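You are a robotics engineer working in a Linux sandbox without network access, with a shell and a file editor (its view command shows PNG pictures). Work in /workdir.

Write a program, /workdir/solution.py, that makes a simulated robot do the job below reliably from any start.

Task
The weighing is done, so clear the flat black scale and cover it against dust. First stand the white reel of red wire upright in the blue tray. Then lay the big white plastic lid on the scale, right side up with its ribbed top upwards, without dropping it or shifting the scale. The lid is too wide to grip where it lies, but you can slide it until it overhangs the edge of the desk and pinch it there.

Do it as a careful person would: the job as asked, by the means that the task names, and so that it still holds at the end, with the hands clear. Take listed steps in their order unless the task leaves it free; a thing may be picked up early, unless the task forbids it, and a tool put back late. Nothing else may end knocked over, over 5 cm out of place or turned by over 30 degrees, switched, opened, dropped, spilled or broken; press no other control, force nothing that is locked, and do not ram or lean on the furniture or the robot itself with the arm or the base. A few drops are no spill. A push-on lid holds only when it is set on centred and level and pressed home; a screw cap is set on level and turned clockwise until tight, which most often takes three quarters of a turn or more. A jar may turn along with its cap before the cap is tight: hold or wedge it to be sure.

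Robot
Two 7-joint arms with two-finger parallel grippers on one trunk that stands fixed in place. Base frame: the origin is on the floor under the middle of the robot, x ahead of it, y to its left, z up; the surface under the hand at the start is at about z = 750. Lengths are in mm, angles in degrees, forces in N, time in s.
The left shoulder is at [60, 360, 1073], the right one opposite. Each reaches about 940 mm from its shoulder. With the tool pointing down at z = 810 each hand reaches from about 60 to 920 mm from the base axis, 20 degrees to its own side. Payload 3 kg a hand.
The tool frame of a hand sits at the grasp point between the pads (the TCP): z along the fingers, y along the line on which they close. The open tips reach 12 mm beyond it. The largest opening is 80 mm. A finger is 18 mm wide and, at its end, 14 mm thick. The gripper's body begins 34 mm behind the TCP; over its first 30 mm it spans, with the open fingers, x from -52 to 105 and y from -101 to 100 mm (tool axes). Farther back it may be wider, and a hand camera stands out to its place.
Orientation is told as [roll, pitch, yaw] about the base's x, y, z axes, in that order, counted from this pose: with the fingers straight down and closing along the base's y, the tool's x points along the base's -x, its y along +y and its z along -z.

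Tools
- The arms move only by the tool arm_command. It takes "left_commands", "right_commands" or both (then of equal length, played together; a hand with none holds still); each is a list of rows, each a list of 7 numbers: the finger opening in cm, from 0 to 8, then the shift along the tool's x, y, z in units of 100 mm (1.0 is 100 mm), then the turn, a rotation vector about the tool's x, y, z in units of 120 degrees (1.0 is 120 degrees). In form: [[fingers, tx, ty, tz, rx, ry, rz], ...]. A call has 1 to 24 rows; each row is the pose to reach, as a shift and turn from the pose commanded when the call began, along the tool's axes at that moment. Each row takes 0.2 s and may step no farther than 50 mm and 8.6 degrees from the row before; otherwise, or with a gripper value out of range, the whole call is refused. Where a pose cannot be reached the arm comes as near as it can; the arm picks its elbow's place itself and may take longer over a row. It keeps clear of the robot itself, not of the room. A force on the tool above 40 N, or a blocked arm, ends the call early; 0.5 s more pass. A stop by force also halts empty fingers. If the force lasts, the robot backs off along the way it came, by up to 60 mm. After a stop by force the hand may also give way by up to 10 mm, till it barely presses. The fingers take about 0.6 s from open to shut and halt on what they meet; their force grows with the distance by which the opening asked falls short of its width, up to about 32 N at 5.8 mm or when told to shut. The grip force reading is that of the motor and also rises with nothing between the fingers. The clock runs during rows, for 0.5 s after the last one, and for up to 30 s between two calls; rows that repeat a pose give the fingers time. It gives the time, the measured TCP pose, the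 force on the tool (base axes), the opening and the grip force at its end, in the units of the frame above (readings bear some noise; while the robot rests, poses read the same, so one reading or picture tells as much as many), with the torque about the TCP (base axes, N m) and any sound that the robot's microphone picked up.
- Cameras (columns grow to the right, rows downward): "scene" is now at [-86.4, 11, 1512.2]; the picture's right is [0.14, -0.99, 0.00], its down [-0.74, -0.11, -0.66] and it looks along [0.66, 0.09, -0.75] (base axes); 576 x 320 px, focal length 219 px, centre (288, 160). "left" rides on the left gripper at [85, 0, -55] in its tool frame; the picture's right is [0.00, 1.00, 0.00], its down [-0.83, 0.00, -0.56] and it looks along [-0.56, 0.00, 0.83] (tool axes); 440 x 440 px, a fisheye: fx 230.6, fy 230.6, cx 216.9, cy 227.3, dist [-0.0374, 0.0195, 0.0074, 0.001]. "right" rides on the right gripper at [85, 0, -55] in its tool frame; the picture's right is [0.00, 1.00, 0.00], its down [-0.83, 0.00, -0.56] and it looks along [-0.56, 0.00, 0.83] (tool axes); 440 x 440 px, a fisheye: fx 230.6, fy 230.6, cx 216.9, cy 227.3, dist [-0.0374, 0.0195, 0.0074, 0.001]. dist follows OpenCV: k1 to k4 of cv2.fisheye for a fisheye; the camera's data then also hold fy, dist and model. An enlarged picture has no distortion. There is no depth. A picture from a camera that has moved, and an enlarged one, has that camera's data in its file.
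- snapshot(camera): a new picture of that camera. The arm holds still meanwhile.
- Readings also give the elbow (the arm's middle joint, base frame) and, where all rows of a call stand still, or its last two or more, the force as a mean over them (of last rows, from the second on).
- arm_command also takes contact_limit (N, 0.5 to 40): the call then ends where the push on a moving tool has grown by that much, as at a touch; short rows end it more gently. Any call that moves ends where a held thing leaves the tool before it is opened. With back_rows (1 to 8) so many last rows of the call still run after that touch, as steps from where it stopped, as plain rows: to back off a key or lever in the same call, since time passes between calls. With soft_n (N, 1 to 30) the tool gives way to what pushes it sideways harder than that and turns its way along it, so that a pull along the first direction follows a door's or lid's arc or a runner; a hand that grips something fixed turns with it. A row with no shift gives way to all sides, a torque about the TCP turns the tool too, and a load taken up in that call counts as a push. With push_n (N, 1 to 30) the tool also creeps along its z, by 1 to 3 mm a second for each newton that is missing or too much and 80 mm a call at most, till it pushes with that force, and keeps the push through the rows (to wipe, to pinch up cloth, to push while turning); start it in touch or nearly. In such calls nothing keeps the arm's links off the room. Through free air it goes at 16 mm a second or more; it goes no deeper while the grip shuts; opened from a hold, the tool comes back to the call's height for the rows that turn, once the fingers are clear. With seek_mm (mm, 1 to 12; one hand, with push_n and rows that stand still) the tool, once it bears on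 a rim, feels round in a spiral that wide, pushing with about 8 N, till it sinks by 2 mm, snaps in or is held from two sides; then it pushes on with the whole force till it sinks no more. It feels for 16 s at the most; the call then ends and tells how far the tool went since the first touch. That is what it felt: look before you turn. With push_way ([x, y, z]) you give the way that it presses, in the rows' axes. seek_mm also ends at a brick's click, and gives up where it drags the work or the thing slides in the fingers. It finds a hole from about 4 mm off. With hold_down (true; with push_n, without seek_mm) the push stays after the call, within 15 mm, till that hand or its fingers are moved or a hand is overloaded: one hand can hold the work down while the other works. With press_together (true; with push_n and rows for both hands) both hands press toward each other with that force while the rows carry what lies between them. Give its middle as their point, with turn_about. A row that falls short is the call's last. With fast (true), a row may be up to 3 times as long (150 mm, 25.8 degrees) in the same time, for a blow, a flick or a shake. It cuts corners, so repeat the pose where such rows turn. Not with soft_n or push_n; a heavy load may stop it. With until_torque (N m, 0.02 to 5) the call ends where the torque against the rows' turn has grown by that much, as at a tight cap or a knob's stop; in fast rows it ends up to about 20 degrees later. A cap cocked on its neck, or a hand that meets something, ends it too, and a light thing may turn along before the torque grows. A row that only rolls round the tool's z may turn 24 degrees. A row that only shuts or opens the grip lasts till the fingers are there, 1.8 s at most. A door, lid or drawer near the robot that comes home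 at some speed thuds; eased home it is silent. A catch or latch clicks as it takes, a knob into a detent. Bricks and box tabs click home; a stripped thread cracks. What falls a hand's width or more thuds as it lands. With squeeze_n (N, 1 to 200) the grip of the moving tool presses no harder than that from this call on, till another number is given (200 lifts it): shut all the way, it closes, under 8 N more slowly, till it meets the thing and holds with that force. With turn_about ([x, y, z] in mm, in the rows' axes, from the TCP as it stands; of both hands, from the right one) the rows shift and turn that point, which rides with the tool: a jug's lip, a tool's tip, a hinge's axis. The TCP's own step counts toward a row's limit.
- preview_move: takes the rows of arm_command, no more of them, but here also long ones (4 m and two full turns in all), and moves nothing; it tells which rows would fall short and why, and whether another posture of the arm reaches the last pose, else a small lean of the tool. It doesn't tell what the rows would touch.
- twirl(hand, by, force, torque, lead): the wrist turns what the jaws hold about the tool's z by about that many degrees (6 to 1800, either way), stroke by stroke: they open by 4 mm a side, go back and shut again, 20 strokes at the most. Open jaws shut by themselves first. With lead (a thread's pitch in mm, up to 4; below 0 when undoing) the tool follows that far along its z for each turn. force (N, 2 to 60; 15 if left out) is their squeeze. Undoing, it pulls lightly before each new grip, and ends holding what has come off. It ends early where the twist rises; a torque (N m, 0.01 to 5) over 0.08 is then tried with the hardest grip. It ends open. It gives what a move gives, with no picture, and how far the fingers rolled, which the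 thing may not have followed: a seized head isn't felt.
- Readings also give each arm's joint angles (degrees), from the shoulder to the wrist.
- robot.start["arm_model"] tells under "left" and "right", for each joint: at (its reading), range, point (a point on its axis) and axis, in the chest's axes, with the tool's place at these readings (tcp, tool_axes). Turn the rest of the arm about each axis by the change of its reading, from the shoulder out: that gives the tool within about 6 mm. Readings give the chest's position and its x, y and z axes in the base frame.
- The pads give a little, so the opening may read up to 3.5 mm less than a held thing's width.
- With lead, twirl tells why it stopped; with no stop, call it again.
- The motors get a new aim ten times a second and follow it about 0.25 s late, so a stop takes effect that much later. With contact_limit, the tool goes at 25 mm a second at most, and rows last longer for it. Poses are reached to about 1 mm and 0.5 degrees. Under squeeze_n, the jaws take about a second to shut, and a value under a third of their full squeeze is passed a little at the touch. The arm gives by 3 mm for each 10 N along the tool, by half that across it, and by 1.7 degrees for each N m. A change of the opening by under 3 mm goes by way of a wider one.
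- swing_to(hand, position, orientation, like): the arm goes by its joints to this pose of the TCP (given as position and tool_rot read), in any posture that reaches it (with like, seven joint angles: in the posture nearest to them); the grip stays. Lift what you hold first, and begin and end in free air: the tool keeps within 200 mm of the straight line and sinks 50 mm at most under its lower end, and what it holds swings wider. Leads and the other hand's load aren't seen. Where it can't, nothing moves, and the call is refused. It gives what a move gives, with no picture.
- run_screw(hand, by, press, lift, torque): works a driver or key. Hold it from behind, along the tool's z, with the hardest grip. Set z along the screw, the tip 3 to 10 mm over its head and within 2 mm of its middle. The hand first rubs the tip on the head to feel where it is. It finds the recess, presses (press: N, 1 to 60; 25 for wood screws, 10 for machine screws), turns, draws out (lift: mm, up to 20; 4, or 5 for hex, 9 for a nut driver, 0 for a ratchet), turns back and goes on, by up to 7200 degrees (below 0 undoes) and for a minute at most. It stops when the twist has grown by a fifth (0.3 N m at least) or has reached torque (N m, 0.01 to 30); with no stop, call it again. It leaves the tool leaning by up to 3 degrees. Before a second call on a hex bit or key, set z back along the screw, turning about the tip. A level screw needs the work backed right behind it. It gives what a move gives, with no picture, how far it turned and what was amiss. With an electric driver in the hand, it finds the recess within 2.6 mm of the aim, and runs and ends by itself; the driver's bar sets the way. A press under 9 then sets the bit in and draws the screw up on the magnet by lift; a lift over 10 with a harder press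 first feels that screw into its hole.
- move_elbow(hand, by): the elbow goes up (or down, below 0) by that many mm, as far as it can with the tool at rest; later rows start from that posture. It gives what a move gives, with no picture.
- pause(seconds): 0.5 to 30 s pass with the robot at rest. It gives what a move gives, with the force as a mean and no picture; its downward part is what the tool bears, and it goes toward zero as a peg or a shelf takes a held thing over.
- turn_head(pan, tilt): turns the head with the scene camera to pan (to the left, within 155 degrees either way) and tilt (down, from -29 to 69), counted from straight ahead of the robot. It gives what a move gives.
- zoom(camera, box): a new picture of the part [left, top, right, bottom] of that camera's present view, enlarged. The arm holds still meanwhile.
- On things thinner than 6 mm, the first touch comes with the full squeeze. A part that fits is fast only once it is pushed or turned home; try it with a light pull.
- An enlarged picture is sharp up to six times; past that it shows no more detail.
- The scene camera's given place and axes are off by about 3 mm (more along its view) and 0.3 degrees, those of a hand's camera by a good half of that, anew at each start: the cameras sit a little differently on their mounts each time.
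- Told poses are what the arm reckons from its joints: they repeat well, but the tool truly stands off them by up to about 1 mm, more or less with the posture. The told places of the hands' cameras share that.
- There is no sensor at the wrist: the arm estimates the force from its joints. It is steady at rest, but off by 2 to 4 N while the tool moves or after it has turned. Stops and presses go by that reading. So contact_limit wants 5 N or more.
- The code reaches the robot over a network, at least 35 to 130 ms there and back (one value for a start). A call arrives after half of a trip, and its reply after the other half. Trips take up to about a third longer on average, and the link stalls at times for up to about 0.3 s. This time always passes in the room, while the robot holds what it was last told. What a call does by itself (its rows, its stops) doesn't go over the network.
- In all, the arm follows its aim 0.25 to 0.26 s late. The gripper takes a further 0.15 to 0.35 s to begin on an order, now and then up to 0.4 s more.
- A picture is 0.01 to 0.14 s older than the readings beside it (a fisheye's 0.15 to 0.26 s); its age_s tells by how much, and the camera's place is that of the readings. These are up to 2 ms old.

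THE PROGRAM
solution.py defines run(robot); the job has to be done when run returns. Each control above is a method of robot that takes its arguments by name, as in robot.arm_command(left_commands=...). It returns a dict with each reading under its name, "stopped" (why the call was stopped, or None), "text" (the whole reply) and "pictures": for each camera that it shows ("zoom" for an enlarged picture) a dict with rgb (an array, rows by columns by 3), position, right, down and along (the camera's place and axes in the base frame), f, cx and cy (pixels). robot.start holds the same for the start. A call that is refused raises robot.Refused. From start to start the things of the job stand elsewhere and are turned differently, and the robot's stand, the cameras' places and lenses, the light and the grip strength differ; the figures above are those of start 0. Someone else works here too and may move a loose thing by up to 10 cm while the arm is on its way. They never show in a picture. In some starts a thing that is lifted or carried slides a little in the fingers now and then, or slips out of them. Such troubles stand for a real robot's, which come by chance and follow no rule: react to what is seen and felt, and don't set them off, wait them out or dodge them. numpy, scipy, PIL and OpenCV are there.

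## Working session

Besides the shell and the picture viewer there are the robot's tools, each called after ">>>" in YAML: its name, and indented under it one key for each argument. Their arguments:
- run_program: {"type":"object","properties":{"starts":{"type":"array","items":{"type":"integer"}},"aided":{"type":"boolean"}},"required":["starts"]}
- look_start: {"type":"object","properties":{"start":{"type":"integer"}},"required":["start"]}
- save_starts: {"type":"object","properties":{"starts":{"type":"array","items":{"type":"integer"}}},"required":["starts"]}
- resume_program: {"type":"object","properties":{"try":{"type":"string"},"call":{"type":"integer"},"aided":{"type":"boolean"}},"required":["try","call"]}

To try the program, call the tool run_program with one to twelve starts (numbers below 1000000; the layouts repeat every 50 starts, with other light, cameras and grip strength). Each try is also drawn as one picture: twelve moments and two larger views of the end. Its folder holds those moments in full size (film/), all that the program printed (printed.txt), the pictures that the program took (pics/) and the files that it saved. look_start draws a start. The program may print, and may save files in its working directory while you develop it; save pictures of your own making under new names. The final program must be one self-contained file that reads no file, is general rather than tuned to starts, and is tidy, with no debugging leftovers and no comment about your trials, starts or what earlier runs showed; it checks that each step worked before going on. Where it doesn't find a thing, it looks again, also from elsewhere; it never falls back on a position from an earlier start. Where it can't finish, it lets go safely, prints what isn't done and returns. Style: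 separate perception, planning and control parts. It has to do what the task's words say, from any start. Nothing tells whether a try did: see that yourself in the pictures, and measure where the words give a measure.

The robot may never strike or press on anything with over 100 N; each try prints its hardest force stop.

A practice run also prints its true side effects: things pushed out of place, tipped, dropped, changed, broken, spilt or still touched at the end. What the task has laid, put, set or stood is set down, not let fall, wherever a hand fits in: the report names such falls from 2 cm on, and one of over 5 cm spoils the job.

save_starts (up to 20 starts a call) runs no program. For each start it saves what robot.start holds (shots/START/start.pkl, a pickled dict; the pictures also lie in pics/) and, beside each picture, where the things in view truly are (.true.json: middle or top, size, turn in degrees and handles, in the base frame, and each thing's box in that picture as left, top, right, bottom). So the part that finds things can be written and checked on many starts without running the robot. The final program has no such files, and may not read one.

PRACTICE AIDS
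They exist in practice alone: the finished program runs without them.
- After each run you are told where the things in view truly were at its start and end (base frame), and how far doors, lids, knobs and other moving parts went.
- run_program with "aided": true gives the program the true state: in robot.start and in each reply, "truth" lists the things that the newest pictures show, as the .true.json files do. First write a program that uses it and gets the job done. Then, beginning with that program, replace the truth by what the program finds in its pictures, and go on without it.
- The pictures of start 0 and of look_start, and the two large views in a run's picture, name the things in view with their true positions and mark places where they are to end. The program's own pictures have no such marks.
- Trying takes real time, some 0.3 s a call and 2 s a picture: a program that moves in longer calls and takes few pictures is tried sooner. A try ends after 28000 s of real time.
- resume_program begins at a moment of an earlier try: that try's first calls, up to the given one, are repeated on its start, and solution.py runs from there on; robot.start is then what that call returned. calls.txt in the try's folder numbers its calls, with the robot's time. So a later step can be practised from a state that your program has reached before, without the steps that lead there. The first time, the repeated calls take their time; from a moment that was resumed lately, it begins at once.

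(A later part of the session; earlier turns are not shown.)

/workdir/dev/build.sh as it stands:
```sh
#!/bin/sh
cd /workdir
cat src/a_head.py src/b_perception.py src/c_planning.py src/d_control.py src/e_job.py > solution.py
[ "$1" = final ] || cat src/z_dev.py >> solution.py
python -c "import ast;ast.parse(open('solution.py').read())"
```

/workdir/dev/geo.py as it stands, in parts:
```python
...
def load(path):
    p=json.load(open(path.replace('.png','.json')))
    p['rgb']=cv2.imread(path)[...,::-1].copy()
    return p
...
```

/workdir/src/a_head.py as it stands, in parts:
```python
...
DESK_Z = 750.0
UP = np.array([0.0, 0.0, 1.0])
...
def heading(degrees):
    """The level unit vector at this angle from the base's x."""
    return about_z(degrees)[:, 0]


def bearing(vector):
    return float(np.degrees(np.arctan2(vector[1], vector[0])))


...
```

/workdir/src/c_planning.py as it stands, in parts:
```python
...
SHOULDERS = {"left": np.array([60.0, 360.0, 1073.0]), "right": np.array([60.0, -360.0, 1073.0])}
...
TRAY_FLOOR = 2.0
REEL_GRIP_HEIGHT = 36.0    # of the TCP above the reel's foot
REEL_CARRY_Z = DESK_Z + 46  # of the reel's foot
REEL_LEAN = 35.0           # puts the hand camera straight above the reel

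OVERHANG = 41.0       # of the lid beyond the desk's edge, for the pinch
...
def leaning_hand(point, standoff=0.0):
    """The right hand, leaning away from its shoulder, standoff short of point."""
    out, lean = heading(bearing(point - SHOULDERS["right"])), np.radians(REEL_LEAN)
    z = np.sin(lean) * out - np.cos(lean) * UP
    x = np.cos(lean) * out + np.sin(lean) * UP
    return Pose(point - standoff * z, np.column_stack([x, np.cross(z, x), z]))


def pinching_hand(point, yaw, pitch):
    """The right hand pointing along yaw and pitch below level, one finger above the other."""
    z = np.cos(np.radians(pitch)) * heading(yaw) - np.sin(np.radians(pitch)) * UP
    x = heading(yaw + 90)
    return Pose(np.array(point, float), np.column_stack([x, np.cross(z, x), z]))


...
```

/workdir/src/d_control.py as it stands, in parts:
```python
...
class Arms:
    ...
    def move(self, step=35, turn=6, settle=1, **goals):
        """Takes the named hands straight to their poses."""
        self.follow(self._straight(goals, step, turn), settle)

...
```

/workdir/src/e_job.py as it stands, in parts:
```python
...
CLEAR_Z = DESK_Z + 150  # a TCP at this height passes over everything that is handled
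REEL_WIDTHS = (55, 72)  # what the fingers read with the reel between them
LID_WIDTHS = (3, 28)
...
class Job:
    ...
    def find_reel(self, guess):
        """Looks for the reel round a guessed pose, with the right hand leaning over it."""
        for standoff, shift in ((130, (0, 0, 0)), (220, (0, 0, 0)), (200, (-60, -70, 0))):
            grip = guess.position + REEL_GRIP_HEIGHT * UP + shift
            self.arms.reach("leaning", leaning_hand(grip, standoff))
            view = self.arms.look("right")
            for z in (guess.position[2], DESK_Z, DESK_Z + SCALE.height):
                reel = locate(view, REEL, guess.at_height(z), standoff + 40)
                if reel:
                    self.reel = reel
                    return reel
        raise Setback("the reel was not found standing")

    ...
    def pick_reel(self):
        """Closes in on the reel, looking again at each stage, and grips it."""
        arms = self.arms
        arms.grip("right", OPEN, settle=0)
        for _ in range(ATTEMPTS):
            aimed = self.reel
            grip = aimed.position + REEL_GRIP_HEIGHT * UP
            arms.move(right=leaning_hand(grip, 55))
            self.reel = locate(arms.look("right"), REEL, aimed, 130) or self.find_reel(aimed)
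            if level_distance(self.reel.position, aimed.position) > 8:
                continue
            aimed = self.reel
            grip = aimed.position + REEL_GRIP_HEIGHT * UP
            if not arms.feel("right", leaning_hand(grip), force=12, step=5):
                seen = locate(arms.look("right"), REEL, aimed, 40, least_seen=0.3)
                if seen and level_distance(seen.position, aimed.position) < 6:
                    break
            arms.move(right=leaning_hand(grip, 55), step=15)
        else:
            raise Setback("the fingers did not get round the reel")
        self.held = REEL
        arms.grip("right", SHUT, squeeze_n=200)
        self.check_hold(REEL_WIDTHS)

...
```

View /workdir/dev/m.png

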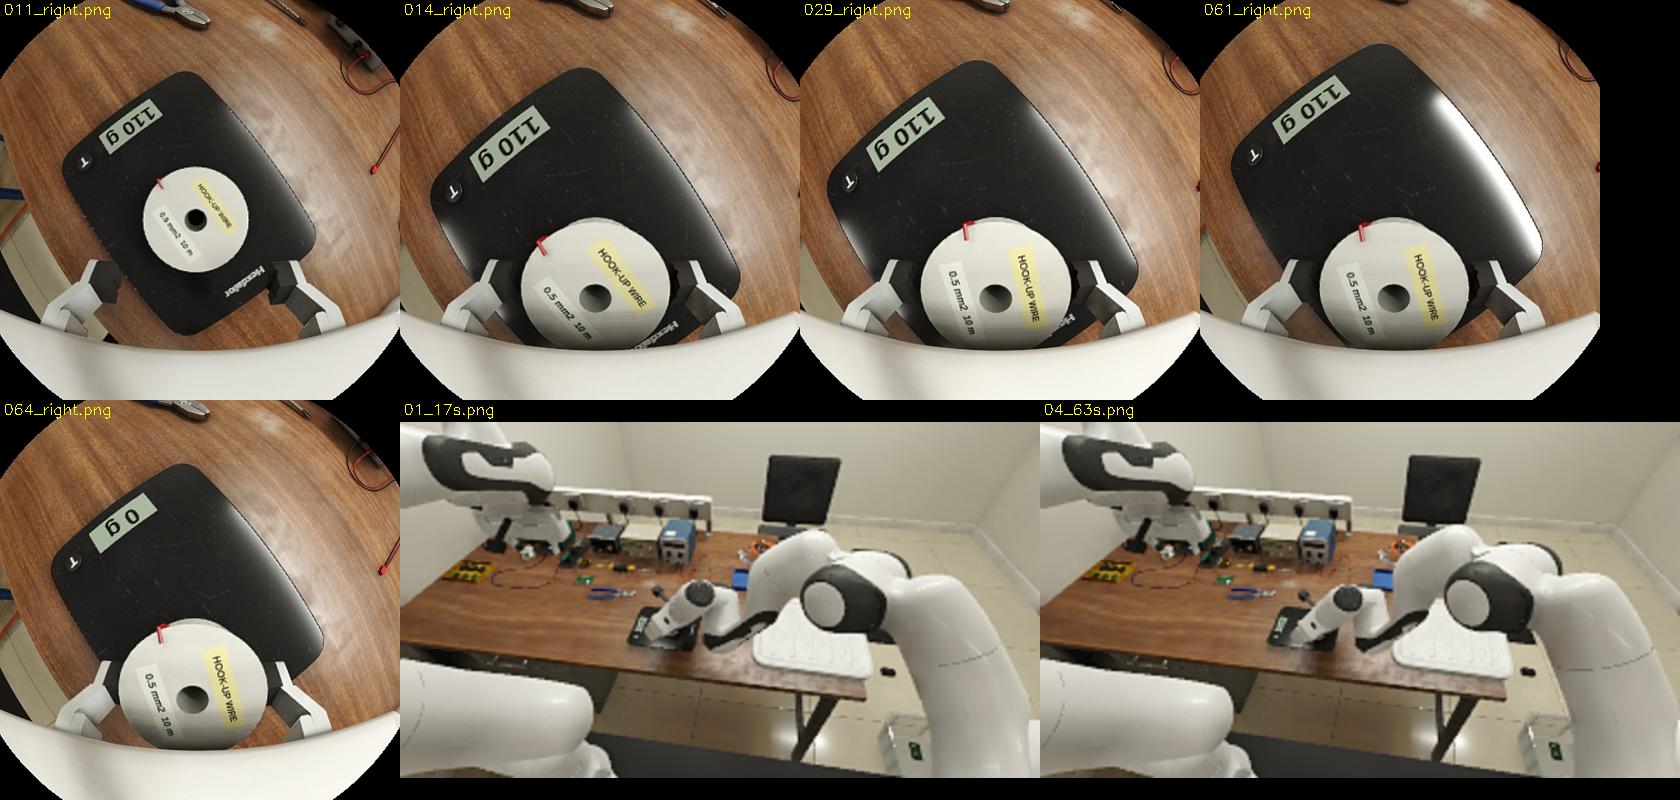

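View /workdir/runs/021_start19/film.png

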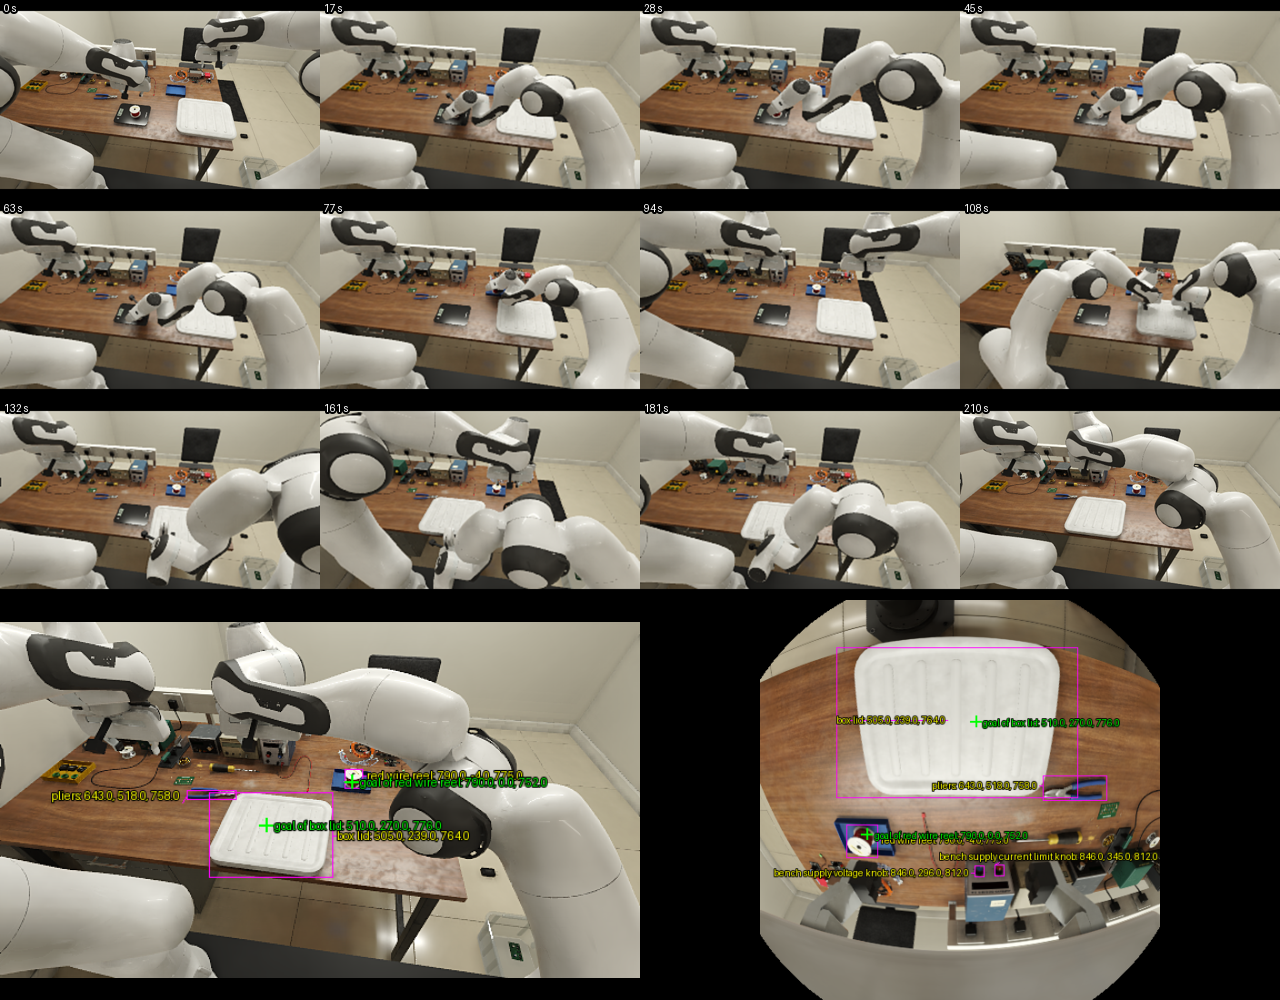

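```bash
cd /workdir; python - <<'E'
import json,glob
for s in range(30):
    T={}
    for f in glob.glob(f'shots/{s}/pics/*.true.json')+glob.glob(f'shots/{s}/*.true.json'):
        d=json.load(open(f))
        for t in (d if isinstance(d,list) else d.get('things',[])):
            if 'centre' in t: T[t['name']]=t
    print(s,[(n.split()[-1],[int(v) for v in T[n]['centre'][:2]],int(T[n]['yaw']),T[n].get('tilt')) for n in ('parts scale','red wire reel','blue board tray','box lid') if n in T])
E
```

```text
0 [('scale', [560, 170], 180, 0), ('reel', [560, 152], -90, 0), ('tray', [840, -100], -90, 0), ('lid', [575, -194], 105, 0)]
1 [('scale', [510, 220], 180, 0), ('reel', [510, 202], -90, 0), ('tray', [790, -50], -90, 0), ('lid', [486, -180], 76, 0)]
2 [('scale', [560, 220], 180, 0), ('reel', [560, 202], -90, 0), ('lid', [570, -186], 94, 0)]
3 [('scale', [610, 220], 180, 0), ('reel', [610, 202], -90, 0), ('lid', [607, -246], -86, 0)]
4 [('scale', [510, 170], -180, 0), ('reel', [510, 152], -90, 0), ('tray', [790, -100], -90, 0), ('lid', [479, -161], -101, 0)]
5 [('scale', [560, 270], -180, 0), ('reel', [560, 252], -90, 0), ('tray', [840, 0], -90, 0), ('lid', [539, -115], 73, 0)]
6 [('scale', [510, 220], 180, 0), ('reel', [510, 202], -90, 0), ('tray', [790, -50], -90, 0), ('lid', [501, -249], -102, 0)]
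7 [('scale', [610, 220], 180, 0), ('reel', [610, 202], -90, 0), ('lid', [627, -238], 5, 0)]
8 [('scale', [510, 170], 180, 0), ('reel', [510, 152], -90, 0), ('tray', [790, -100], -90, 0), ('lid', [477, -207], 179, 0)]
9 [('scale', [610, 270], 180, 0), ('reel', [610, 252], -90, 0), ('tray', [890, 0], -90, 0), ('lid', [611, -119], 95, 0)]
10 [('scale', [560, 220], 180, 0), ('reel', [560, 202], -90, 0), ('tray', [840, -50], -90, 0), ('lid', [559, -188], -114, 0)]
11 [('scale', [560, 220], 180, 0), ('reel', [560, 202], -90, 0), ('tray', [840, -50], -90, 0), ('lid', [592, -119], -100, 0)]
12 [('scale', [510, 270], -180, 0), ('reel', [510, 252], -90, 0), ('lid', [521, -71], 92, 0)]
13 [('scale', [610, 220], 180, 0), ('reel', [610, 202], -90, 0), ('tray', [890, -50], -90, 0), ('lid', [615, -122], -171, 0)]
14 [('scale', [560, 220], 180, 0), ('reel', [560, 202], -90, 0), ('tray', [840, -50], -90, 0), ('lid', [608, -233], 94, 0)]
15 [('scale', [560, 220], 180, 0), ('reel', [560, 202], -90, 0), ('tray', [840, -50], -90, 0), ('lid', [559, -203], 170, 0)]
16 [('scale', [560, 170], 180, 0), ('reel', [560, 152], -90, 0), ('tray', [840, -100], -90, 0), ('lid', [599, -279], -82, 0)]
17 [('scale', [560, 220], 180, 0), ('reel', [560, 202], -90, 0), ('tray', [840, -50], -90, 0), ('lid', [541, -163], 101, 0)]
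18 [('scale', [510, 170], -180, 0), ('reel', [510, 152], -90, 0), ('tray', [790, -100], -90, 0), ('lid', [493, -300], 84, 0)]
19 [('scale', [510, 270], -180, 0), ('reel', [510, 252], -90, 0), ('tray', [790, 0], -90, 0), ('lid', [552, -202], -91, 0)]
20 [('scale', [510, 220], 180, 0), ('reel', [510, 202], -90, 0), ('tray', [790, -50], -90, 0), ('lid', [516, -120], 93, 0)]
21 [('scale', [560, 220], 180, 0), ('reel', [560, 202], -90, 0), ('tray', [840, -50], -90, 0), ('lid', [559, -217], -99, 0)]
22 [('scale', [560, 170], 180, 0), ('reel', [560, 152], -90, 0), ('tray', [840, -100], -90, 0), ('lid', [508, -289], 89, 5)]
23 [('scale', [510, 220], 180, 0), ('reel', [510, 202], -90, 0), ('tray', [790, -50], -90, 0), ('lid', [478, -247], -83, 0)]
24 [('scale', [560, 220], 180, 0), ('reel', [560, 202], -90, 0), ('tray', [840, -50], -90, 0), ('lid', [569, -112], 101, 0)]
25 [('scale', [610, 220], -180, 0), ('reel', [610, 202], -90, 0), ('tray', [890, -50], -90, 0), ('lid', [600, -96], 86, 0)]
26 [('scale', [610, 220], 180, 0), ('reel', [610, 202], -90, 0), ('tray', [890, -50], -90, 0), ('lid', [610, -139], -73, 0)]
27 [('scale', [560, 270], 180, 0), ('reel', [560, 252], -90, 0), ('tray', [840, 0], -90, 0), ('lid', [600, -197], -93, 0)]
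28 [('scale', [610, 220], 180, 0), ('reel', [610, 202], -90, 0), ('lid', [593, -218], 104, 0)]
29 [('scale', [610, 270], 180, 0), ('reel', [610, 252], -90, 0), ('lid', [615, -101], -3, 0)]
```

```bash
cd /workdir; python - <<'E'
import re
p='src/c_planning.py'; s=open(p).read()
s=s.replace('''REEL_GRIP_HEIGHT = 36.0    # of the TCP above the reel's foot
REEL_CARRY_Z = DESK_Z + 46  # of the reel's foot
REEL_LEAN = 35.0           # puts the hand camera straight above the reel
''','''REEL_GRIP_HEIGHT = 28.0     # of the TCP: the pads are on the wire, under the upper flange
REEL_GRIP_SETBACK = 5.0     # of the TCP from the reel's axis, so that the palm clears it
REEL_CARRY_Z = DESK_Z + 42  # of the reel's foot
REEL_LEAN = 30.0            # puts the hand camera above the reel
''')
s=s.replace('''def pinching_hand(''','''def reel_grip(foot):
    """Where the TCP is to be to grip a reel that stands at foot."""
    out = heading(bearing(foot - SHOULDERS["right"]))
    return foot + REEL_GRIP_HEIGHT * UP - REEL_GRIP_SETBACK * out


def pinching_hand(''',1)
open(p,'w').write(s)
p='src/e_job.py'; s=open(p).read()
s=s.replace("REEL_WIDTHS = (55, 72)","REEL_WIDTHS = (40, 70)")
s=s.replace("grip = guess.position + REEL_GRIP_HEIGHT * UP + shift","grip = reel_grip(guess.position + shift)")
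s=s.replace("grip = aimed.position + REEL_GRIP_HEIGHT * UP","grip = reel_grip(aimed.position)")
s=s.replace("arms.move(right=leaning_hand(grip, 55))","arms.move(right=leaning_hand(grip, 65))").replace("leaning_hand(grip, 55), step=15","leaning_hand(grip, 65), step=15")
s=s.replace("((130, (0, 0, 0)), (220","((140, (0, 0, 0)), (220")
open(p,'w').write(s)
E
dev/build.sh
```

```text
(no output)
```

>>> run_program:
  starts: [9,8,22,29]
  aided: true

```text
start 9: the program ran to its end; ended at 40 s after 26 calls; force stops 0; side effects: red wire reel is still touched; picture: runs/022_start9/film.png
truly, at the start (base frame, mm): red wire reel middle [610.0, 252.0, 791.0], turned -90.0 degrees; blue board tray top [890.0, 0.0, 752.0], turned -90.0 degrees; box lid middle [611.0, -119.0, 762.0], turned 95.0 degrees; parts scale middle [610.0, 270.0, 759.0], turned 180.0 degrees; parts scale tare button middle [555.0, 356.0, 769.0], slid to -0.0 (shut 0.0, open 2.0); blue board tray middle [890.0, 0.0, 761.0], turned -90.0 degrees
truly, at the end (base frame, mm): red wire reel middle [867.0, 23.0, 795.0], turned -113.0 degrees; blue board tray top [890.0, 0.0, 752.0], turned -90.0 degrees; box lid middle [611.0, -119.0, 762.0], turned 95.0 degrees; parts scale middle [610.0, 270.0, 759.0], turned 180.0 degrees; blue board tray middle [890.0, 0.0, 761.0], turned -90.0 degrees; supply lead plug middle [820.0, 165.0, 753.0], turned -90.0 degrees; driver power lead middle [1021.0, -8.0, 752.0]; number 4 gate lead middle [1023.0, -10.0, 752.0]; number 2 gate lead middle [1033.0, -9.0, 753.0]; number 3 gate lead middle [1038.0, -4.0, 753.0]; number 1 gate lead middle [1042.0, 0.0, 752.0]; red plug middle [1056.0, 37.0, 753.0], turned 122.0 degrees; red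 supply lead middle [944.0, 216.0, 752.0]; 2B gate lead plug middle [1074.0, 45.0, 753.0], turned -82.0 degrees; black supply lead middle [937.0, 222.0, 752.0]; 4A gate lead plug middle [1047.0, -103.0, 753.0], turned -110.0 degrees
truly, parts that move: parts scale tare button slides from 0 (shut) to 2 (open) mm: -0 at the start, -0 to -0 on the way, -0 at the end; bench supply voltage knob turns from 0 (shut) to 270 (open) degrees: 0 at the start, 0 to 0 on the way, 0 at the end; bench supply current limit knob turns from 0 (shut) to 270 (open) degrees: 135 at the start, 135 to 135 on the way, 135 at the end; kit tester function knob turns from 0 (shut) to 270 (open) degrees: 0 at the start, 0 to 0 on the way, 0 at the end; bench supply power button slides from 0 (shut) to 2 (open) mm: -0 at the start, -0 to -0 on the way, -0 at the end
! 24 move<move_reel<carry_reel  right hand out of reach, approached as far as the arm can: row 8 (row 8: the arm is stretched; short by 13.0 mm and 1.0 degrees)
Setback: a hand fell short of its pose.
! 25 feel<set_reel_down<let_go  right hand out of reach, approached as far as the arm can: row 9 (row 9: the arm is stretched; short by 3.0 mm and 0.0 degrees)
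While letting go: a hand fell short of its pose.
! 26 feel<set_reel_down<let_go stopped in row 7 (right hand): the force on the tool changed by as much as was asked; the commanded pose now l right hand out of reach, approached as far as the arm can: row 7 (row 7: the arm is stretched; short by 3.0 mm and 0.0 degrees)
While letting go: a hand fell short of its pose.
Not done: stand the reel in the tray; lay the lid on the scale.

start 8: the program ran to its end; ended at 203 s after 108 calls; force stops 5, the hardest at 40 N; side effects: none; picture: runs/022_start8/film.png
truly, at the start (base frame, mm): red wire reel middle [510.0, 152.0, 791.0], turned -90.0 degrees; blue board tray top [790.0, -100.0, 752.0], turned -90.0 degrees; box lid middle [477.0, -207.0, 762.0], turned 179.0 degrees; parts scale middle [510.0, 170.0, 759.0], turned 180.0 degrees; parts scale tare button middle [455.0, 256.0, 769.0], slid to -0.0 (shut 0.0, open 2.0); pliers middle [643.0, 418.0, 758.0], turned -84.0 degrees; bench supply voltage knob middle [846.0, 196.0, 812.0], turned to 0.0 degrees (shut 0.0, open 270.0); bench supply current limit knob middle [846.0, 245.0, 812.0], turned to 135.0 degrees (shut 0.0, open 270.0); blue board tray middle [790.0, -100.0, 761.0], turned -90.0 degrees; cross screwdriver middle [795.0, 380.0, 765.0], turned -86.0 degrees; kit tester function knob middle [871.0, 329.0, 808.0], turned to 0.0 degrees (shut 0.0, open 270.0); black supply lead middle [837.0, 122.0, 752.0]
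truly, at the end (base frame, mm): red wire reel middle [796.0, -100.0, 775.0], turned -119.0 degrees; blue board tray top [790.0, -100.0, 752.0], turned -90.0 degrees; box lid middle [456.0, -153.0, 762.0], turned 96.0 degrees; parts scale middle [510.0, 170.0, 759.0], turned 180.0 degrees; supply lead plug middle [720.0, 65.0, 753.0], turned -90.0 degrees; blue board tray middle [790.0, -100.0, 761.0], turned -90.0 degrees; black supply lead middle [837.0, 122.0, 752.0]; red supply lead middle [844.0, 116.0, 752.0]; bench supply voltage knob middle [846.0, 196.0, 812.0], turned to 0.0 degrees (shut 0.0, open 270.0); driver power lead middle [921.0, -108.0, 752.0]; bench supply current limit knob middle [846.0, 245.0, 812.0], turned to 135.0 degrees (shut 0.0, open 270.0); number 4 gate lead middle [923.0, -110.0, 752.0]; number 2 gate lead middle [933.0, -109.0, 753.0]
truly, parts that move: parts scale tare button slides from 0 (shut) to 2 (open) mm: -0 at the start, -0 to -0 on the way, -0 at the end; bench supply voltage knob turns from 0 (shut) to 270 (open) degrees: 0 at the start, 0 to 0 on the way, 0 at the end; bench supply current limit knob turns from 0 (shut) to 270 (open) degrees: 135 at the start, 135 to 135 on the way, 135 at the end; kit tester function knob turns from 0 (shut) to 270 (open) degrees: 0 at the start, 0 to 0 on the way, 0 at the end; bench supply power button slides from 0 (shut) to 2 (open) mm: -0 at the start, -0 to -0 on the way, -0 at the end
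! 39 stroke<slide_lid_out<cover_scale stopped in row 5 (left hand): the force on the tool passed its limit at 40 N (the readings are from after the  
Setback: stopped in row 5 (left hand): the force on the tool passed its limit at 40 N (the readings are from after the stop); the commanded pose is now the measured one.
! 53 stroke<slide_lid_out<cover_scale stopped in row 10 (left hand): the force on the tool passed its limit at 40 N (the readings are from after the 
Setback: stopped in row 10 (left hand): the force on the tool passed its limit at 40 N (the readings are from after the stop); the commanded pose is now the measured one.
! 67 stroke<slide_lid_out<cover_scale stopped in row 7 (left hand): the force on the tool passed its limit at 40 N (the readings are from after the  
Setback: stopped in row 7 (left hand): the force on the tool passed its limit at 40 N (the readings are from after the stop); the commanded pose is now the measured one.
! 93 stroke<slide_lid_out<cover_scale stopped in row 12 (left hand): the force on the tool passed its limit at 40 N (the readings are from after the 
Setback: stopped in row 12 (left hand): the force on the tool passed its limit at 40 N (the readings are from after the stop); the commanded pose is now the measured one.
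! 107 stroke<slide_lid_out<cover_scale stopped in row 9 (left hand): the force on the tool passed its limit at 40 N (the readings are from after the  
Setback: stopped in row 9 (left hand): the force on the tool passed its limit at 40 N (the readings are from after the stop); the commanded pose is now the measured one.
Not done: lay the lid on the scale.

start 22: the program ran to its end; ended at 163 s after 86 calls; force stops 0; side effects: none; picture: runs/022_start22/film.png
truly, at the start (base frame, mm): red wire reel middle [560.0, 152.0, 791.0], turned -90.0 degrees; blue board tray top [840.0, -100.0, 752.0], turned -90.0 degrees; box lid middle [508.0, -289.0, 761.0], turned 89.0 degrees; parts scale middle [560.0, 170.0, 759.0], turned 180.0 degrees; parts scale tare button middle [505.0, 256.0, 769.0], slid to -0.0 (shut 0.0, open 2.0); pliers middle [693.0, 418.0, 758.0], turned -84.0 degrees; bench supply current limit knob middle [896.0, 245.0, 812.0], turned to 135.0 degrees (shut 0.0, open 270.0); bench supply voltage knob middle [896.0, 196.0, 812.0], turned to 0.0 degrees (shut 0.0, open 270.0); blue board tray middle [840.0, -100.0, 761.0], turned -90.0 degrees; cross screwdriver middle [845.0, 380.0, 765.0], turned -86.0 degrees; kit tester function knob middle [921.0, 329.0, 808.0], turned to 0.0 degrees (shut 0.0, open 270.0); black supply lead middle [887.0, 122.0, 752.0]; red supply lead middle [894.0, 116.0, 752.0]
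truly, at the end (base frame, mm): red wire reel middle [844.0, -104.0, 775.0], turned -117.0 degrees; blue board tray top [840.0, -100.0, 752.0], turned -90.0 degrees; box lid middle [558.0, 140.0, 764.0], turned 90.0 degrees; bench supply voltage knob middle [896.0, 196.0, 812.0], turned to 0.0 degrees (shut 0.0, open 270.0); bench supply current limit knob middle [896.0, 245.0, 812.0], turned to 135.0 degrees (shut 0.0, open 270.0); pliers middle [693.0, 418.0, 758.0], turned -84.0 degrees; black supply lead middle [887.0, 122.0, 752.0]
truly, parts that move: parts scale tare button slides from 0 (shut) to 2 (open) mm: -0 at the start, -0 to 0.4 on the way, 0.4 at the end; bench supply current limit knob turns from 0 (shut) to 270 (open) degrees: 135 at the start, 135 to 135 on the way, 135 at the end; bench supply voltage knob turns from 0 (shut) to 270 (open) degrees: 0 at the start, 0 to 0 on the way, 0 at the end; kit tester function knob turns from 0 (shut) to 270 (open) degrees: 0 at the start, 0 to 0 on the way, 0 at the end; bench supply power button slides from 0 (shut) to 2 (open) mm: -0 at the start, -0 to -0 on the way, -0 at the end
! 82 feel<centre_lid<cover_scale  heard: click
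Done: the reel stands in the tray and the lid covers the scale.

start 29: the program ran to its end; ended at 270 s after 143 calls; force stops 3, the hardest at 40 N; side effects: none; picture: runs/022_start29/film.png
truly, at the start (base frame, mm): red wire reel middle [610.0, 252.0, 791.0], turned -90.0 degrees; blue board tray top [890.0, 0.0, 752.0], turned -90.0 degrees; box lid middle [615.0, -101.0, 762.0], turned -3.0 degrees; parts scale middle [610.0, 270.0, 759.0], turned 180.0 degrees; parts scale tare button middle [555.0, 356.0, 769.0], slid to -0.0 (shut 0.0, open 2.0); pliers middle [743.0, 518.0, 758.0], turned -84.0 degrees
truly, at the end (base frame, mm): red wire reel middle [873.0, 7.0, 775.0], turned -127.0 degrees; blue board tray top [889.0, 0.0, 752.0], turned -90.0 degrees; box lid middle [556.0, 242.0, 764.0], turned -89.0 degrees; pliers middle [743.0, 518.0, 758.0], turned -84.0 degrees
truly, parts that move: parts scale tare button slides from 0 (shut) to 2 (open) mm: -0 at the start, -0 to 0.4 on the way, 0.4 at the end; bench supply voltage knob turns from 0 (shut) to 270 (open) degrees: 0 at the start, 0 to 0 on the way, 0 at the end; bench supply current limit knob turns from 0 (shut) to 270 (open) degrees: 135 at the start, 135 to 135 on the way, 135 at the end; kit tester function knob turns from 0 (shut) to 270 (open) degrees: 0 at the start, 0 to 0 on the way, 0 at the end; bench supply power button slides from 0 (shut) to 2 (open) mm: -0 at the start, -0 to -0 on the way, -0 at the end
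! 22 move<move_reel<carry_reel  right hand out of reach, approached as far as the arm can: row 8 (row 8: the arm is stretched; short by 13.0 mm and 1.0 degrees)
Setback: a hand fell short of its pose.
! 23 feel<set_reel_down<let_go  right hand out of reach, approached as far as the arm can: row 9 (row 9: the arm is stretched; short by 3.0 mm and 0.0 degrees)
While letting go: a hand fell short of its pose.
! 49 stroke<slide_lid_out<cover_scale stopped in row 9 (left hand): the force on the tool passed its limit at 40 N (the readings are from after the  
Setback: stopped in row 9 (left hand): the force on the tool passed its limit at 40 N (the readings are from after the stop); the commanded pose is now the measured one.
! 75 stroke<slide_lid_out<cover_scale stopped in row 14 (left hand): the force on the tool passed its limit at 40 N (the readings are from after the 
Setback: stopped in row 14 (left hand): the force on the tool passed its limit at 40 N (the readings are from after the stop); the commanded pose is now the measured one.
! 89 stroke<slide_lid_out<cover_scale stopped in row 12 (left hand): the force on the tool passed its limit at 40 N (the readings are from after the 
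Setback: stopped in row 12 (left hand): the force on the tool passed its limit at 40 N (the readings are from after the stop); the commanded pose is now the measured one.
! 141 move<views_over<find_lid  right hand out of reach, approached as far as the arm can: row 8 (row 8: the arm is stretched; short by 15.0 mm and 0.0 degrees)
Setback: a hand fell short of its pose.
! 143 move<views_over<find_lid  right hand out of reach, approached as far as the arm can: row 1 (row 1: the arm is stretched; short by 15.0 mm and 0.0 degrees)
Setback: a hand fell short of its pose.
Not done: lay the lid on the scale.
```

```bash
cd /workdir/runs; sed -n 1,200p 022_start8/log.txt | cut -c1-235 | sed -n '8,95p'
```

```text
5 t13 reach<find_reel<stand_reel_in_tray r [458.1, 112.1, 916.9] w80.0 g0 F[1.4, 0.5, -2.7] q[17, 22, 26, 127, -56, 5, -135]  
6 snapshot right look<find_reel<stand_reel_in_tray
     reel ([507.6, 150.4, 769.8], 89.8, 'tilt 0.0 seen 1.00 sup 1.00 spr 0.14') ('TRUE', [510.0, 152.0, 791.0], -90.0, 0, [768.0, 814.0])
7 t14 grip<pick_reel<stand_reel_in_tray r [458.2, 112.1, 917.2] w80.0 g0 F[1.1, 1.2, -2.3] q[16, 22, 26, 127, -56, 5, -135]  
8 t15 move<pick_reel<stand_reel_in_tray r [482.4, 121.5, 854.3] w80.0 g0 F[1.6, 1.5, -4.0] q[26, 32, 14, 118, -67, 2, -124]  
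9 snapshot right look<pick_reel<stand_reel_in_tray
     reel ([507.3, 150.1, 768.8], 89.8, 'tilt 0.0 seen 1.00 sup 1.00 spr 0.12') ('TRUE', [510.0, 152.0, 791.0], -90.0, 0, [768.0, 814.0])
10 t19 feel<pick_reel<stand_reel_in_tray r [504.3, 146.1, 796.9] w80.0 g0 F[-0.6, 0.0, 1.7] q[31, 43, 9, 107, -71, 0, -120]  
11 snapshot right look<pick_reel<stand_reel_in_tray
     reel ([506.9, 150.8, 768.6], 89.8, 'tilt 0.0 seen 0.54 sup 0.86 spr 0.21') ('TRUE', [510.0, 152.0, 791.0], -90.0, 0, [768.0, 814.0])
12 t21 grip<pick_reel<stand_reel_in_tray r [504.3, 146.2, 797.0] w48.0 g38 F[-0.5, 0.1, 1.4] q[32, 43, 9, 107, -71, 0, -120]  
13 t22 move<move_reel<carry_reel r [503.7, 146.3, 820.5] w48.0 g37 F[0.2, -0.5, -0.5] q[28, 40, 13, 109, -68, 3, -124]  
14 snapshot right look<move_reel<carry_reel
     reel ([507.3, 150.7, 791.9], 89.8, 'tilt 0.0 seen 0.53 sup 0.80 spr 0.23') ('TRUE', [510.0, 152.0, 814.0], -90.0, 0, [791.0, 837.0])
15 t25 move<move_reel<carry_reel r [646.1, 21.1, 820.6] w48.0 g38 F[-1.4, 0.0, -0.8] q[12, 43, 15, 105, -60, 5, -132]  
16 snapshot right look<move_reel<carry_reel
     reel ([650.7, 24.1, 792.6], 74.0, 'tilt 0.0 seen 0.53 sup 0.78 spr 0.23') ('TRUE', [654.0, 25.0, 815.0], -106.0, 0, [792.0, 838.0])
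17 t28 move<move_reel<carry_reel r [787.2, -102.6, 819.9] w48.0 g38 F[-0.1, -1.1, -0.3] q[-1, 53, 21, 88, -50, 13, -145]  
18 snapshot right look<move_reel<carry_reel
     reel ([792.6, -100.7, 791.9], 60.5, 'tilt 0.0 seen 0.54 sup 0.78 spr 0.24') ('TRUE', [795.0, -101.0, 814.0], -119.0, 0, [791.0, 837.0])
     tray ([787.9, -100.2, 752.4], 90.1, 'tilt 0.0 seen 0.47 sup 1.00 spr 0.21') ('TRUE', [790.0, -100.0, 761.0], -90.0, 0, [750.0, 772.0])
19 t33 feel<set_reel_down<stand_reel_in_tray r [787.9, -102.1, 781.6] w48.0 g38 F[-1.1, 1.1, 0.0] q[0, 58, 18, 85, -52, 11, -144] stopped in row 23 (right hand): the force on the tool changed by as much as was asked; the commanded pose
20 t34 grip<set_reel_down<stand_reel_in_tray r [787.9, -102.1, 781.7] w80.0 g0 F[-0.9, 0.6, 0.4] q[0, 58, 18, 85, -52, 11, -143]  
21 t36 move<set_reel_down<stand_reel_in_tray r [736.3, -120.1, 876.5] w80.0 g0 F[-0.7, 0.1, -0.5] q[-5, 39, 23, 105, -51, 11, -142]  
22 t38 move<reach<find_reel r [722.7, -125.0, 898.9] w80.0 g0 F[0.1, 0.6, -1.0] q[-8, 35, 25, 109, -50, 12, -143]  
23 snapshot right look<find_reel<check_reel
     reel ([793.2, -100.0, 753.6], 60.8, 'tilt 0.1 seen 1.00 sup 1.00 spr 0.14') ('TRUE', [796.0, -100.0, 775.0], -119.0, 0, [752.0, 798.0])
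24 snapshot right look<check_reel<stand_reel_in_tray
     tray ([786.6, -100.4, 753.9], 90.0, 'tilt 0.0 seen 0.96 sup 1.00 spr 0.19') ('TRUE', [790.0, -100.0, 761.0], -90.0, 0, [750.0, 772.0])
25 t39 move<point_right_hand_down<cover_scale l [449.6, 540.0, 1100.2] w80.0 g0 F[-0.3, -0.3, 0.3] q[-4, -23, -18, 137, -7, 65, -18]  
26 t40 move<point_right_hand_down<cover_scale r [650.5, -124.5, 950.6] w80.0 g0 F[-1.0, 1.7, -0.8] q[-13, 20, 32, 125, -45, 10, -142]  
27 t45 reach<point_right_hand_down<cover_scale r [650.5, -124.9, 949.6] w80.0 g0 F[-0.6, -1.0, 3.2] q[25, 22, -3, 106, 1, 51, 20]  
28 t47 move<views_over<find_lid r [495.7, -206.9, 1079.9] w80.0 g0 F[-0.8, -0.8, 2.2] q[23, -15, -4, 134, -1, 60, 20]  
29 snapshot right look<views_over<find_lid
     lid ([477.3, -207.1, 750.5], -0.5, 'tilt 0.3 seen 1.00 sup 1.00 spr 0.30') ('TRUE', [477.0, -207.0, 762.0], 179.0, 0, [750.0, 773.0])
30 t50 move<views_over<measure_scale l [525.8, 169.5, 1080.5] w80.0 g0 F[0.2, 0.0, -0.5] q[12, -8, 9, 126, 1, 61, 21]  
31 snapshot left look<views_over<measure_scale
     scale ([509.0, 169.3, 749.4], 90.1, 'tilt 0.0 seen 1.00 sup 1.00 spr 0.38') ('TRUE', [510.0, 170.0, 759.0], 180.0, 0, [750.0, 768.0])
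     edge ([350.6, 169.3, 750.0], 0.07)
32 t53 move<stroke<slide_lid_out l [495.5, -82.2, 899.7] w0.0 g29 F[0.0, 0.2, 0.9] q[29, 25, 16, 111, -10, 44, 74] | r [598.7, -332.4, 900.3] w0.0 g28 F[-0.3, -1.4, 2.1] q[14, 13, -11, 129, 4, 37, -23]  
33 t55 move<stroke<slide_lid_out l [496.0, -81.9, 812.6] w0.0 g29 F[0.5, 0.7, 1.0] q[31, 35, 13, 110, -13, 35, 76] | r [598.9, -332.1, 812.3] w0.0 g29 F[-1.2, -1.1, 3.7] q[14, 25, -10, 128, 10, 27, -27]  
34 t59 feel<stroke<slide_lid_out l [495.4, -82.6, 785.9] w0.0 g28 F[-2.0, 0.4, 0.3] q[32, 38, 12, 109, -14, 33, 77] stopped in row 16 (left hand): the force on the tool changed by as much as was asked; the commanded pose now lies on th
35 t62 feel<stroke<slide_lid_out r [598.7, -332.2, 785.7] w0.0 g29 F[0.4, 0.3, -1.2] q[13, 28, -9, 127, 11, 24, -27] stopped in row 16 (right hand): the force on the tool changed by as much as was asked; the commanded pose now lies on 
36 snapshot left look<lid_lies_as_thought<stroke
37 snapshot right look<lid_lies_as_thought<stroke
     touchfit [ 2.4  0.9 -3.8] seen 0.19 sup 1.00 spr 16.68
38 t64 move<stroke<slide_lid_out l [495.8, -82.8, 785.6] w0.0 g29 F[-4.2, 1.2, 6.0] q[32, 38, 12, 109, -14, 33, 77] | r [599.2, -332.4, 785.6] w0.0 g28 F[-1.5, -0.5, 4.6] q[13, 29, -9, 127, 11, 24, -27]  
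39 t65 stroke<slide_lid_out<cover_scale l [507.5, -80.8, 785.7] w10.8 g0 F[-2.4, 0.5, -0.2] q[31, 39, 13, 108, -15, 34, 72] | r [590.7, -337.1, 785.9] w0.0 g29 F[-0.8, -0.2, -1.3] q[14, 28, -10, 129, 12, 23, -24] stopped in row 5 (left
40 t67 move<rise<let_go l [507.8, -81.3, 899.3] w0.0 g0 F[-0.7, -0.8, -1.0] q[29, 26, 16, 109, -10, 45, 69] | r [590.0, -337.0, 899.1] w0.0 g28 F[-0.3, 0.0, -1.3] q[17, 12, -14, 131, 5, 36, -19]  
41 t72 move<point_right_hand_down<cover_scale l [450.3, 539.8, 1099.4] w80.0 g0 F[-1.5, -1.2, -0.3] q[-4, -23, -18, 137, -7, 64, -18]  
42 t74 move<views_over<find_lid r [499.4, -203.8, 1079.6] w79.7 g0 F[-0.5, -0.8, -1.2] q[25, -14, -5, 133, -1, 61, 21]  
43 snapshot right look<views_over<find_lid
     lid ([475.0, -207.4, 750.3], -2.0, 'tilt 0.3 seen 1.00 sup 0.98 spr 0.33') ('TRUE', [475.0, -207.0, 762.0], 178.0, 0, [750.0, 773.0])
44 t77 move<views_over<measure_scale l [528.6, 168.6, 1079.7] w80.0 g0 F[-0.8, -1.6, -0.6] q[11, -7, 9, 126, 1, 61, 21]  
45 snapshot left look<views_over<measure_scale
     scale ([508.7, 169.6, 749.3], 90.0, 'tilt 0.0 seen 1.00 sup 0.95 spr 0.40') ('TRUE', [510.0, 170.0, 759.0], 180.0, 0, [750.0, 768.0])
     edge ([349.6, 169.6, 750.0], -0.19)
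46 t80 move<stroke<slide_lid_out l [494.2, -83.4, 899.8] w0.0 g28 F[-1.2, -0.1, -0.1] q[29, 25, 16, 111, -10, 44, 74] | r [595.9, -332.2, 899.6] w0.0 g30 F[-0.2, -0.1, -1.0] q[16, 13, -13, 129, 5, 37, -22]  
47 t82 move<stroke<slide_lid_out l [494.4, -82.3, 811.8] w0.0 g28 F[-1.1, -1.3, -0.6] q[31, 35, 13, 111, -13, 35, 76] | r [595.9, -332.5, 811.2] w0.0 g29 F[-0.9, -1.3, -0.8] q[15, 25, -11, 129, 11, 26, -26]  
48 t86 feel<stroke<slide_lid_out l [494.0, -83.3, 785.6] w0.0 g28 F[-0.9, 1.5, 0.9] q[32, 38, 12, 110, -14, 32, 77] stopped in row 15 (left hand): the force on the tool changed by as much as was asked; the commanded pose now lies on th
49 t89 feel<stroke<slide_lid_out r [595.9, -332.2, 785.6] w0.0 g30 F[-1.4, 0.6, -0.7] q[14, 28, -10, 128, 12, 23, -27] stopped in row 15 (right hand): the force on the tool changed by as much as was asked; the commanded pose now lies o
50 snapshot left look<lid_lies_as_thought<stroke
51 snapshot right look<lid_lies_as_thought<stroke
     touchfit [-6.7  1.4 -3.8] seen 0.18 sup 1.00 spr 16.68
52 t90 move<stroke<slide_lid_out l [494.2, -83.2, 785.6] w0.0 g28 F[-0.5, -0.1, 4.5] q[32, 38, 12, 110, -14, 32, 77] | r [595.9, -332.1, 785.6] w0.0 g30 F[-4.1, 0.6, 6.2] q[14, 28, -10, 128, 12, 23, -27]  
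53 t93 stroke<slide_lid_out<cover_scale l [527.6, -82.1, 785.8] w13.9 g0 F[-0.4, 0.4, 1.5] q[29, 41, 15, 104, -16, 36, 62] | r [567.4, -348.0, 785.5] w0.0 g30 F[-1.5, 1.0, 3.8] q[16, 25, -12, 134, 15, 20, -18] stopped in row 10 (left h
54 t95 move<rise<let_go l [528.3, -81.6, 899.4] w0.0 g0 F[0.1, 1.0, -0.9] q[26, 29, 18, 105, -12, 46, 59] | r [566.0, -349.0, 899.3] w0.0 g30 F[-0.8, 1.7, -0.3] q[20, 9, -18, 136, 5, 34, -10]  
55 t99 move<point_right_hand_down<cover_scale l [451.9, 541.3, 1098.2] w79.7 g0 F[0.0, -0.7, 0.6] q[-8, -22, -14, 136, -6, 64, -20]  
56 t102 move<views_over<find_lid r [500.0, -197.5, 1080.2] w80.0 g0 F[-0.4, 1.4, 0.9] q[28, -14, -7, 132, -2, 61, 22]  
57 snapshot right look<views_over<find_lid
     lid ([475.7, -199.0, 751.1], -15.3, 'tilt 0.1 seen 1.00 sup 0.97 spr 0.31') ('TRUE', [476.0, -198.0, 762.0], 165.0, 0, [750.0, 773.0])
58 t105 move<views_over<measure_scale l [529.6, 169.5, 1078.7] w79.7 g0 F[-0.3, 1.2, 0.0] q[8, -7, 13, 125, 1, 61, 20]  
59 snapshot left look<views_over<measure_scale
     scale ([509.1, 169.1, 749.0], 90.1, 'tilt 0.0 seen 1.00 sup 0.97 spr 0.39') ('TRUE', [510.0, 170.0, 759.0], 180.0, 0, [750.0, 768.0])
     edge ([348.6, 169.1, 750.0], -0.5)
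60 t108 move<stroke<slide_lid_out l [482.5, -71.2, 899.6] w0.0 g29 F[-0.2, 1.2, 0.7] q[26, 23, 20, 115, -11, 43, 71] | r [569.1, -327.3, 900.2] w0.0 g29 F[-1.0, 0.9, -0.3] q[20, 9, -16, 135, 4, 35, -18]  
61 t109 move<stroke<slide_lid_out l [482.1, -70.9, 812.0] w0.0 g30 F[0.2, 0.1, 0.3] q[29, 33, 16, 114, -16, 34, 74] | r [569.0, -327.3, 811.9] w0.0 g29 F[0.7, 1.3, -0.1] q[19, 22, -14, 134, 13, 24, -24]  
62 t113 feel<stroke<slide_lid_out l [483.0, -70.6, 785.9] w0.0 g29 F[-0.6, 0.1, 0.1] q[30, 36, 15, 113, -17, 31, 75] stopped in row 16 (left hand): the force on the tool changed by as much as was asked; the commanded pose now lies on t
63 t117 feel<stroke<slide_lid_out r [569.2, -327.3, 781.8] w0.0 g30 F[-1.1, 0.1, 3.3] q[17, 26, -12, 133, 15, 20, -26] stopped in row 18 (right hand): the force on the tool changed by as much as was asked; the commanded pose now lies o
64 snapshot left look<lid_lies_as_thought<stroke
65 snapshot right look<lid_lies_as_thought<stroke
     touchfit [ 1.   0.6 -2.4] seen 0.18 sup 1.00 spr 1.20
66 t119 move<stroke<slide_lid_out l [482.0, -71.1, 785.9] w0.0 g30 F[-0.1, 3.5, 6.3] q[30, 36, 14, 113, -17, 31, 75] | r [568.9, -326.9, 781.5] w0.0 g30 F[-2.1, -0.1, 6.4] q[17, 26, -11, 133, 15, 20, -26]  
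67 t121 stroke<slide_lid_out<cover_scale l [497.9, -70.8, 786.2] w0.0 g0 F[-0.8, -0.4, -1.2] q[28, 38, 16, 111, -18, 33, 67] | r [554.0, -332.9, 781.8] w0.0 g29 F[-0.5, -0.4, 0.3] q[19, 25, -13, 136, 17, 19, -20] stopped in row 7 (left
68 t122 move<rise<let_go l [498.8, -69.9, 899.3] w0.0 g0 F[1.0, 0.7, -1.6] q[25, 25, 20, 112, -12, 44, 63] | r [554.0, -333.7, 899.7] w0.0 g30 F[-1.7, -0.3, 0.8] q[24, 7, -20, 138, 4, 34, -11]  
69 t127 move<point_right_hand_down<cover_scale l [452.2, 540.8, 1099.2] w79.7 g0 F[-1.2, -1.4, -1.9] q[-8, -22, -14, 136, -6, 65, -19]  
70 t129 move<views_over<find_lid r [498.0, -194.2, 1079.4] w80.0 g0 F[-0.2, -0.2, 0.0] q[30, -14, -9, 132, -2, 61, 22]  
71 snapshot right look<views_over<find_lid
```

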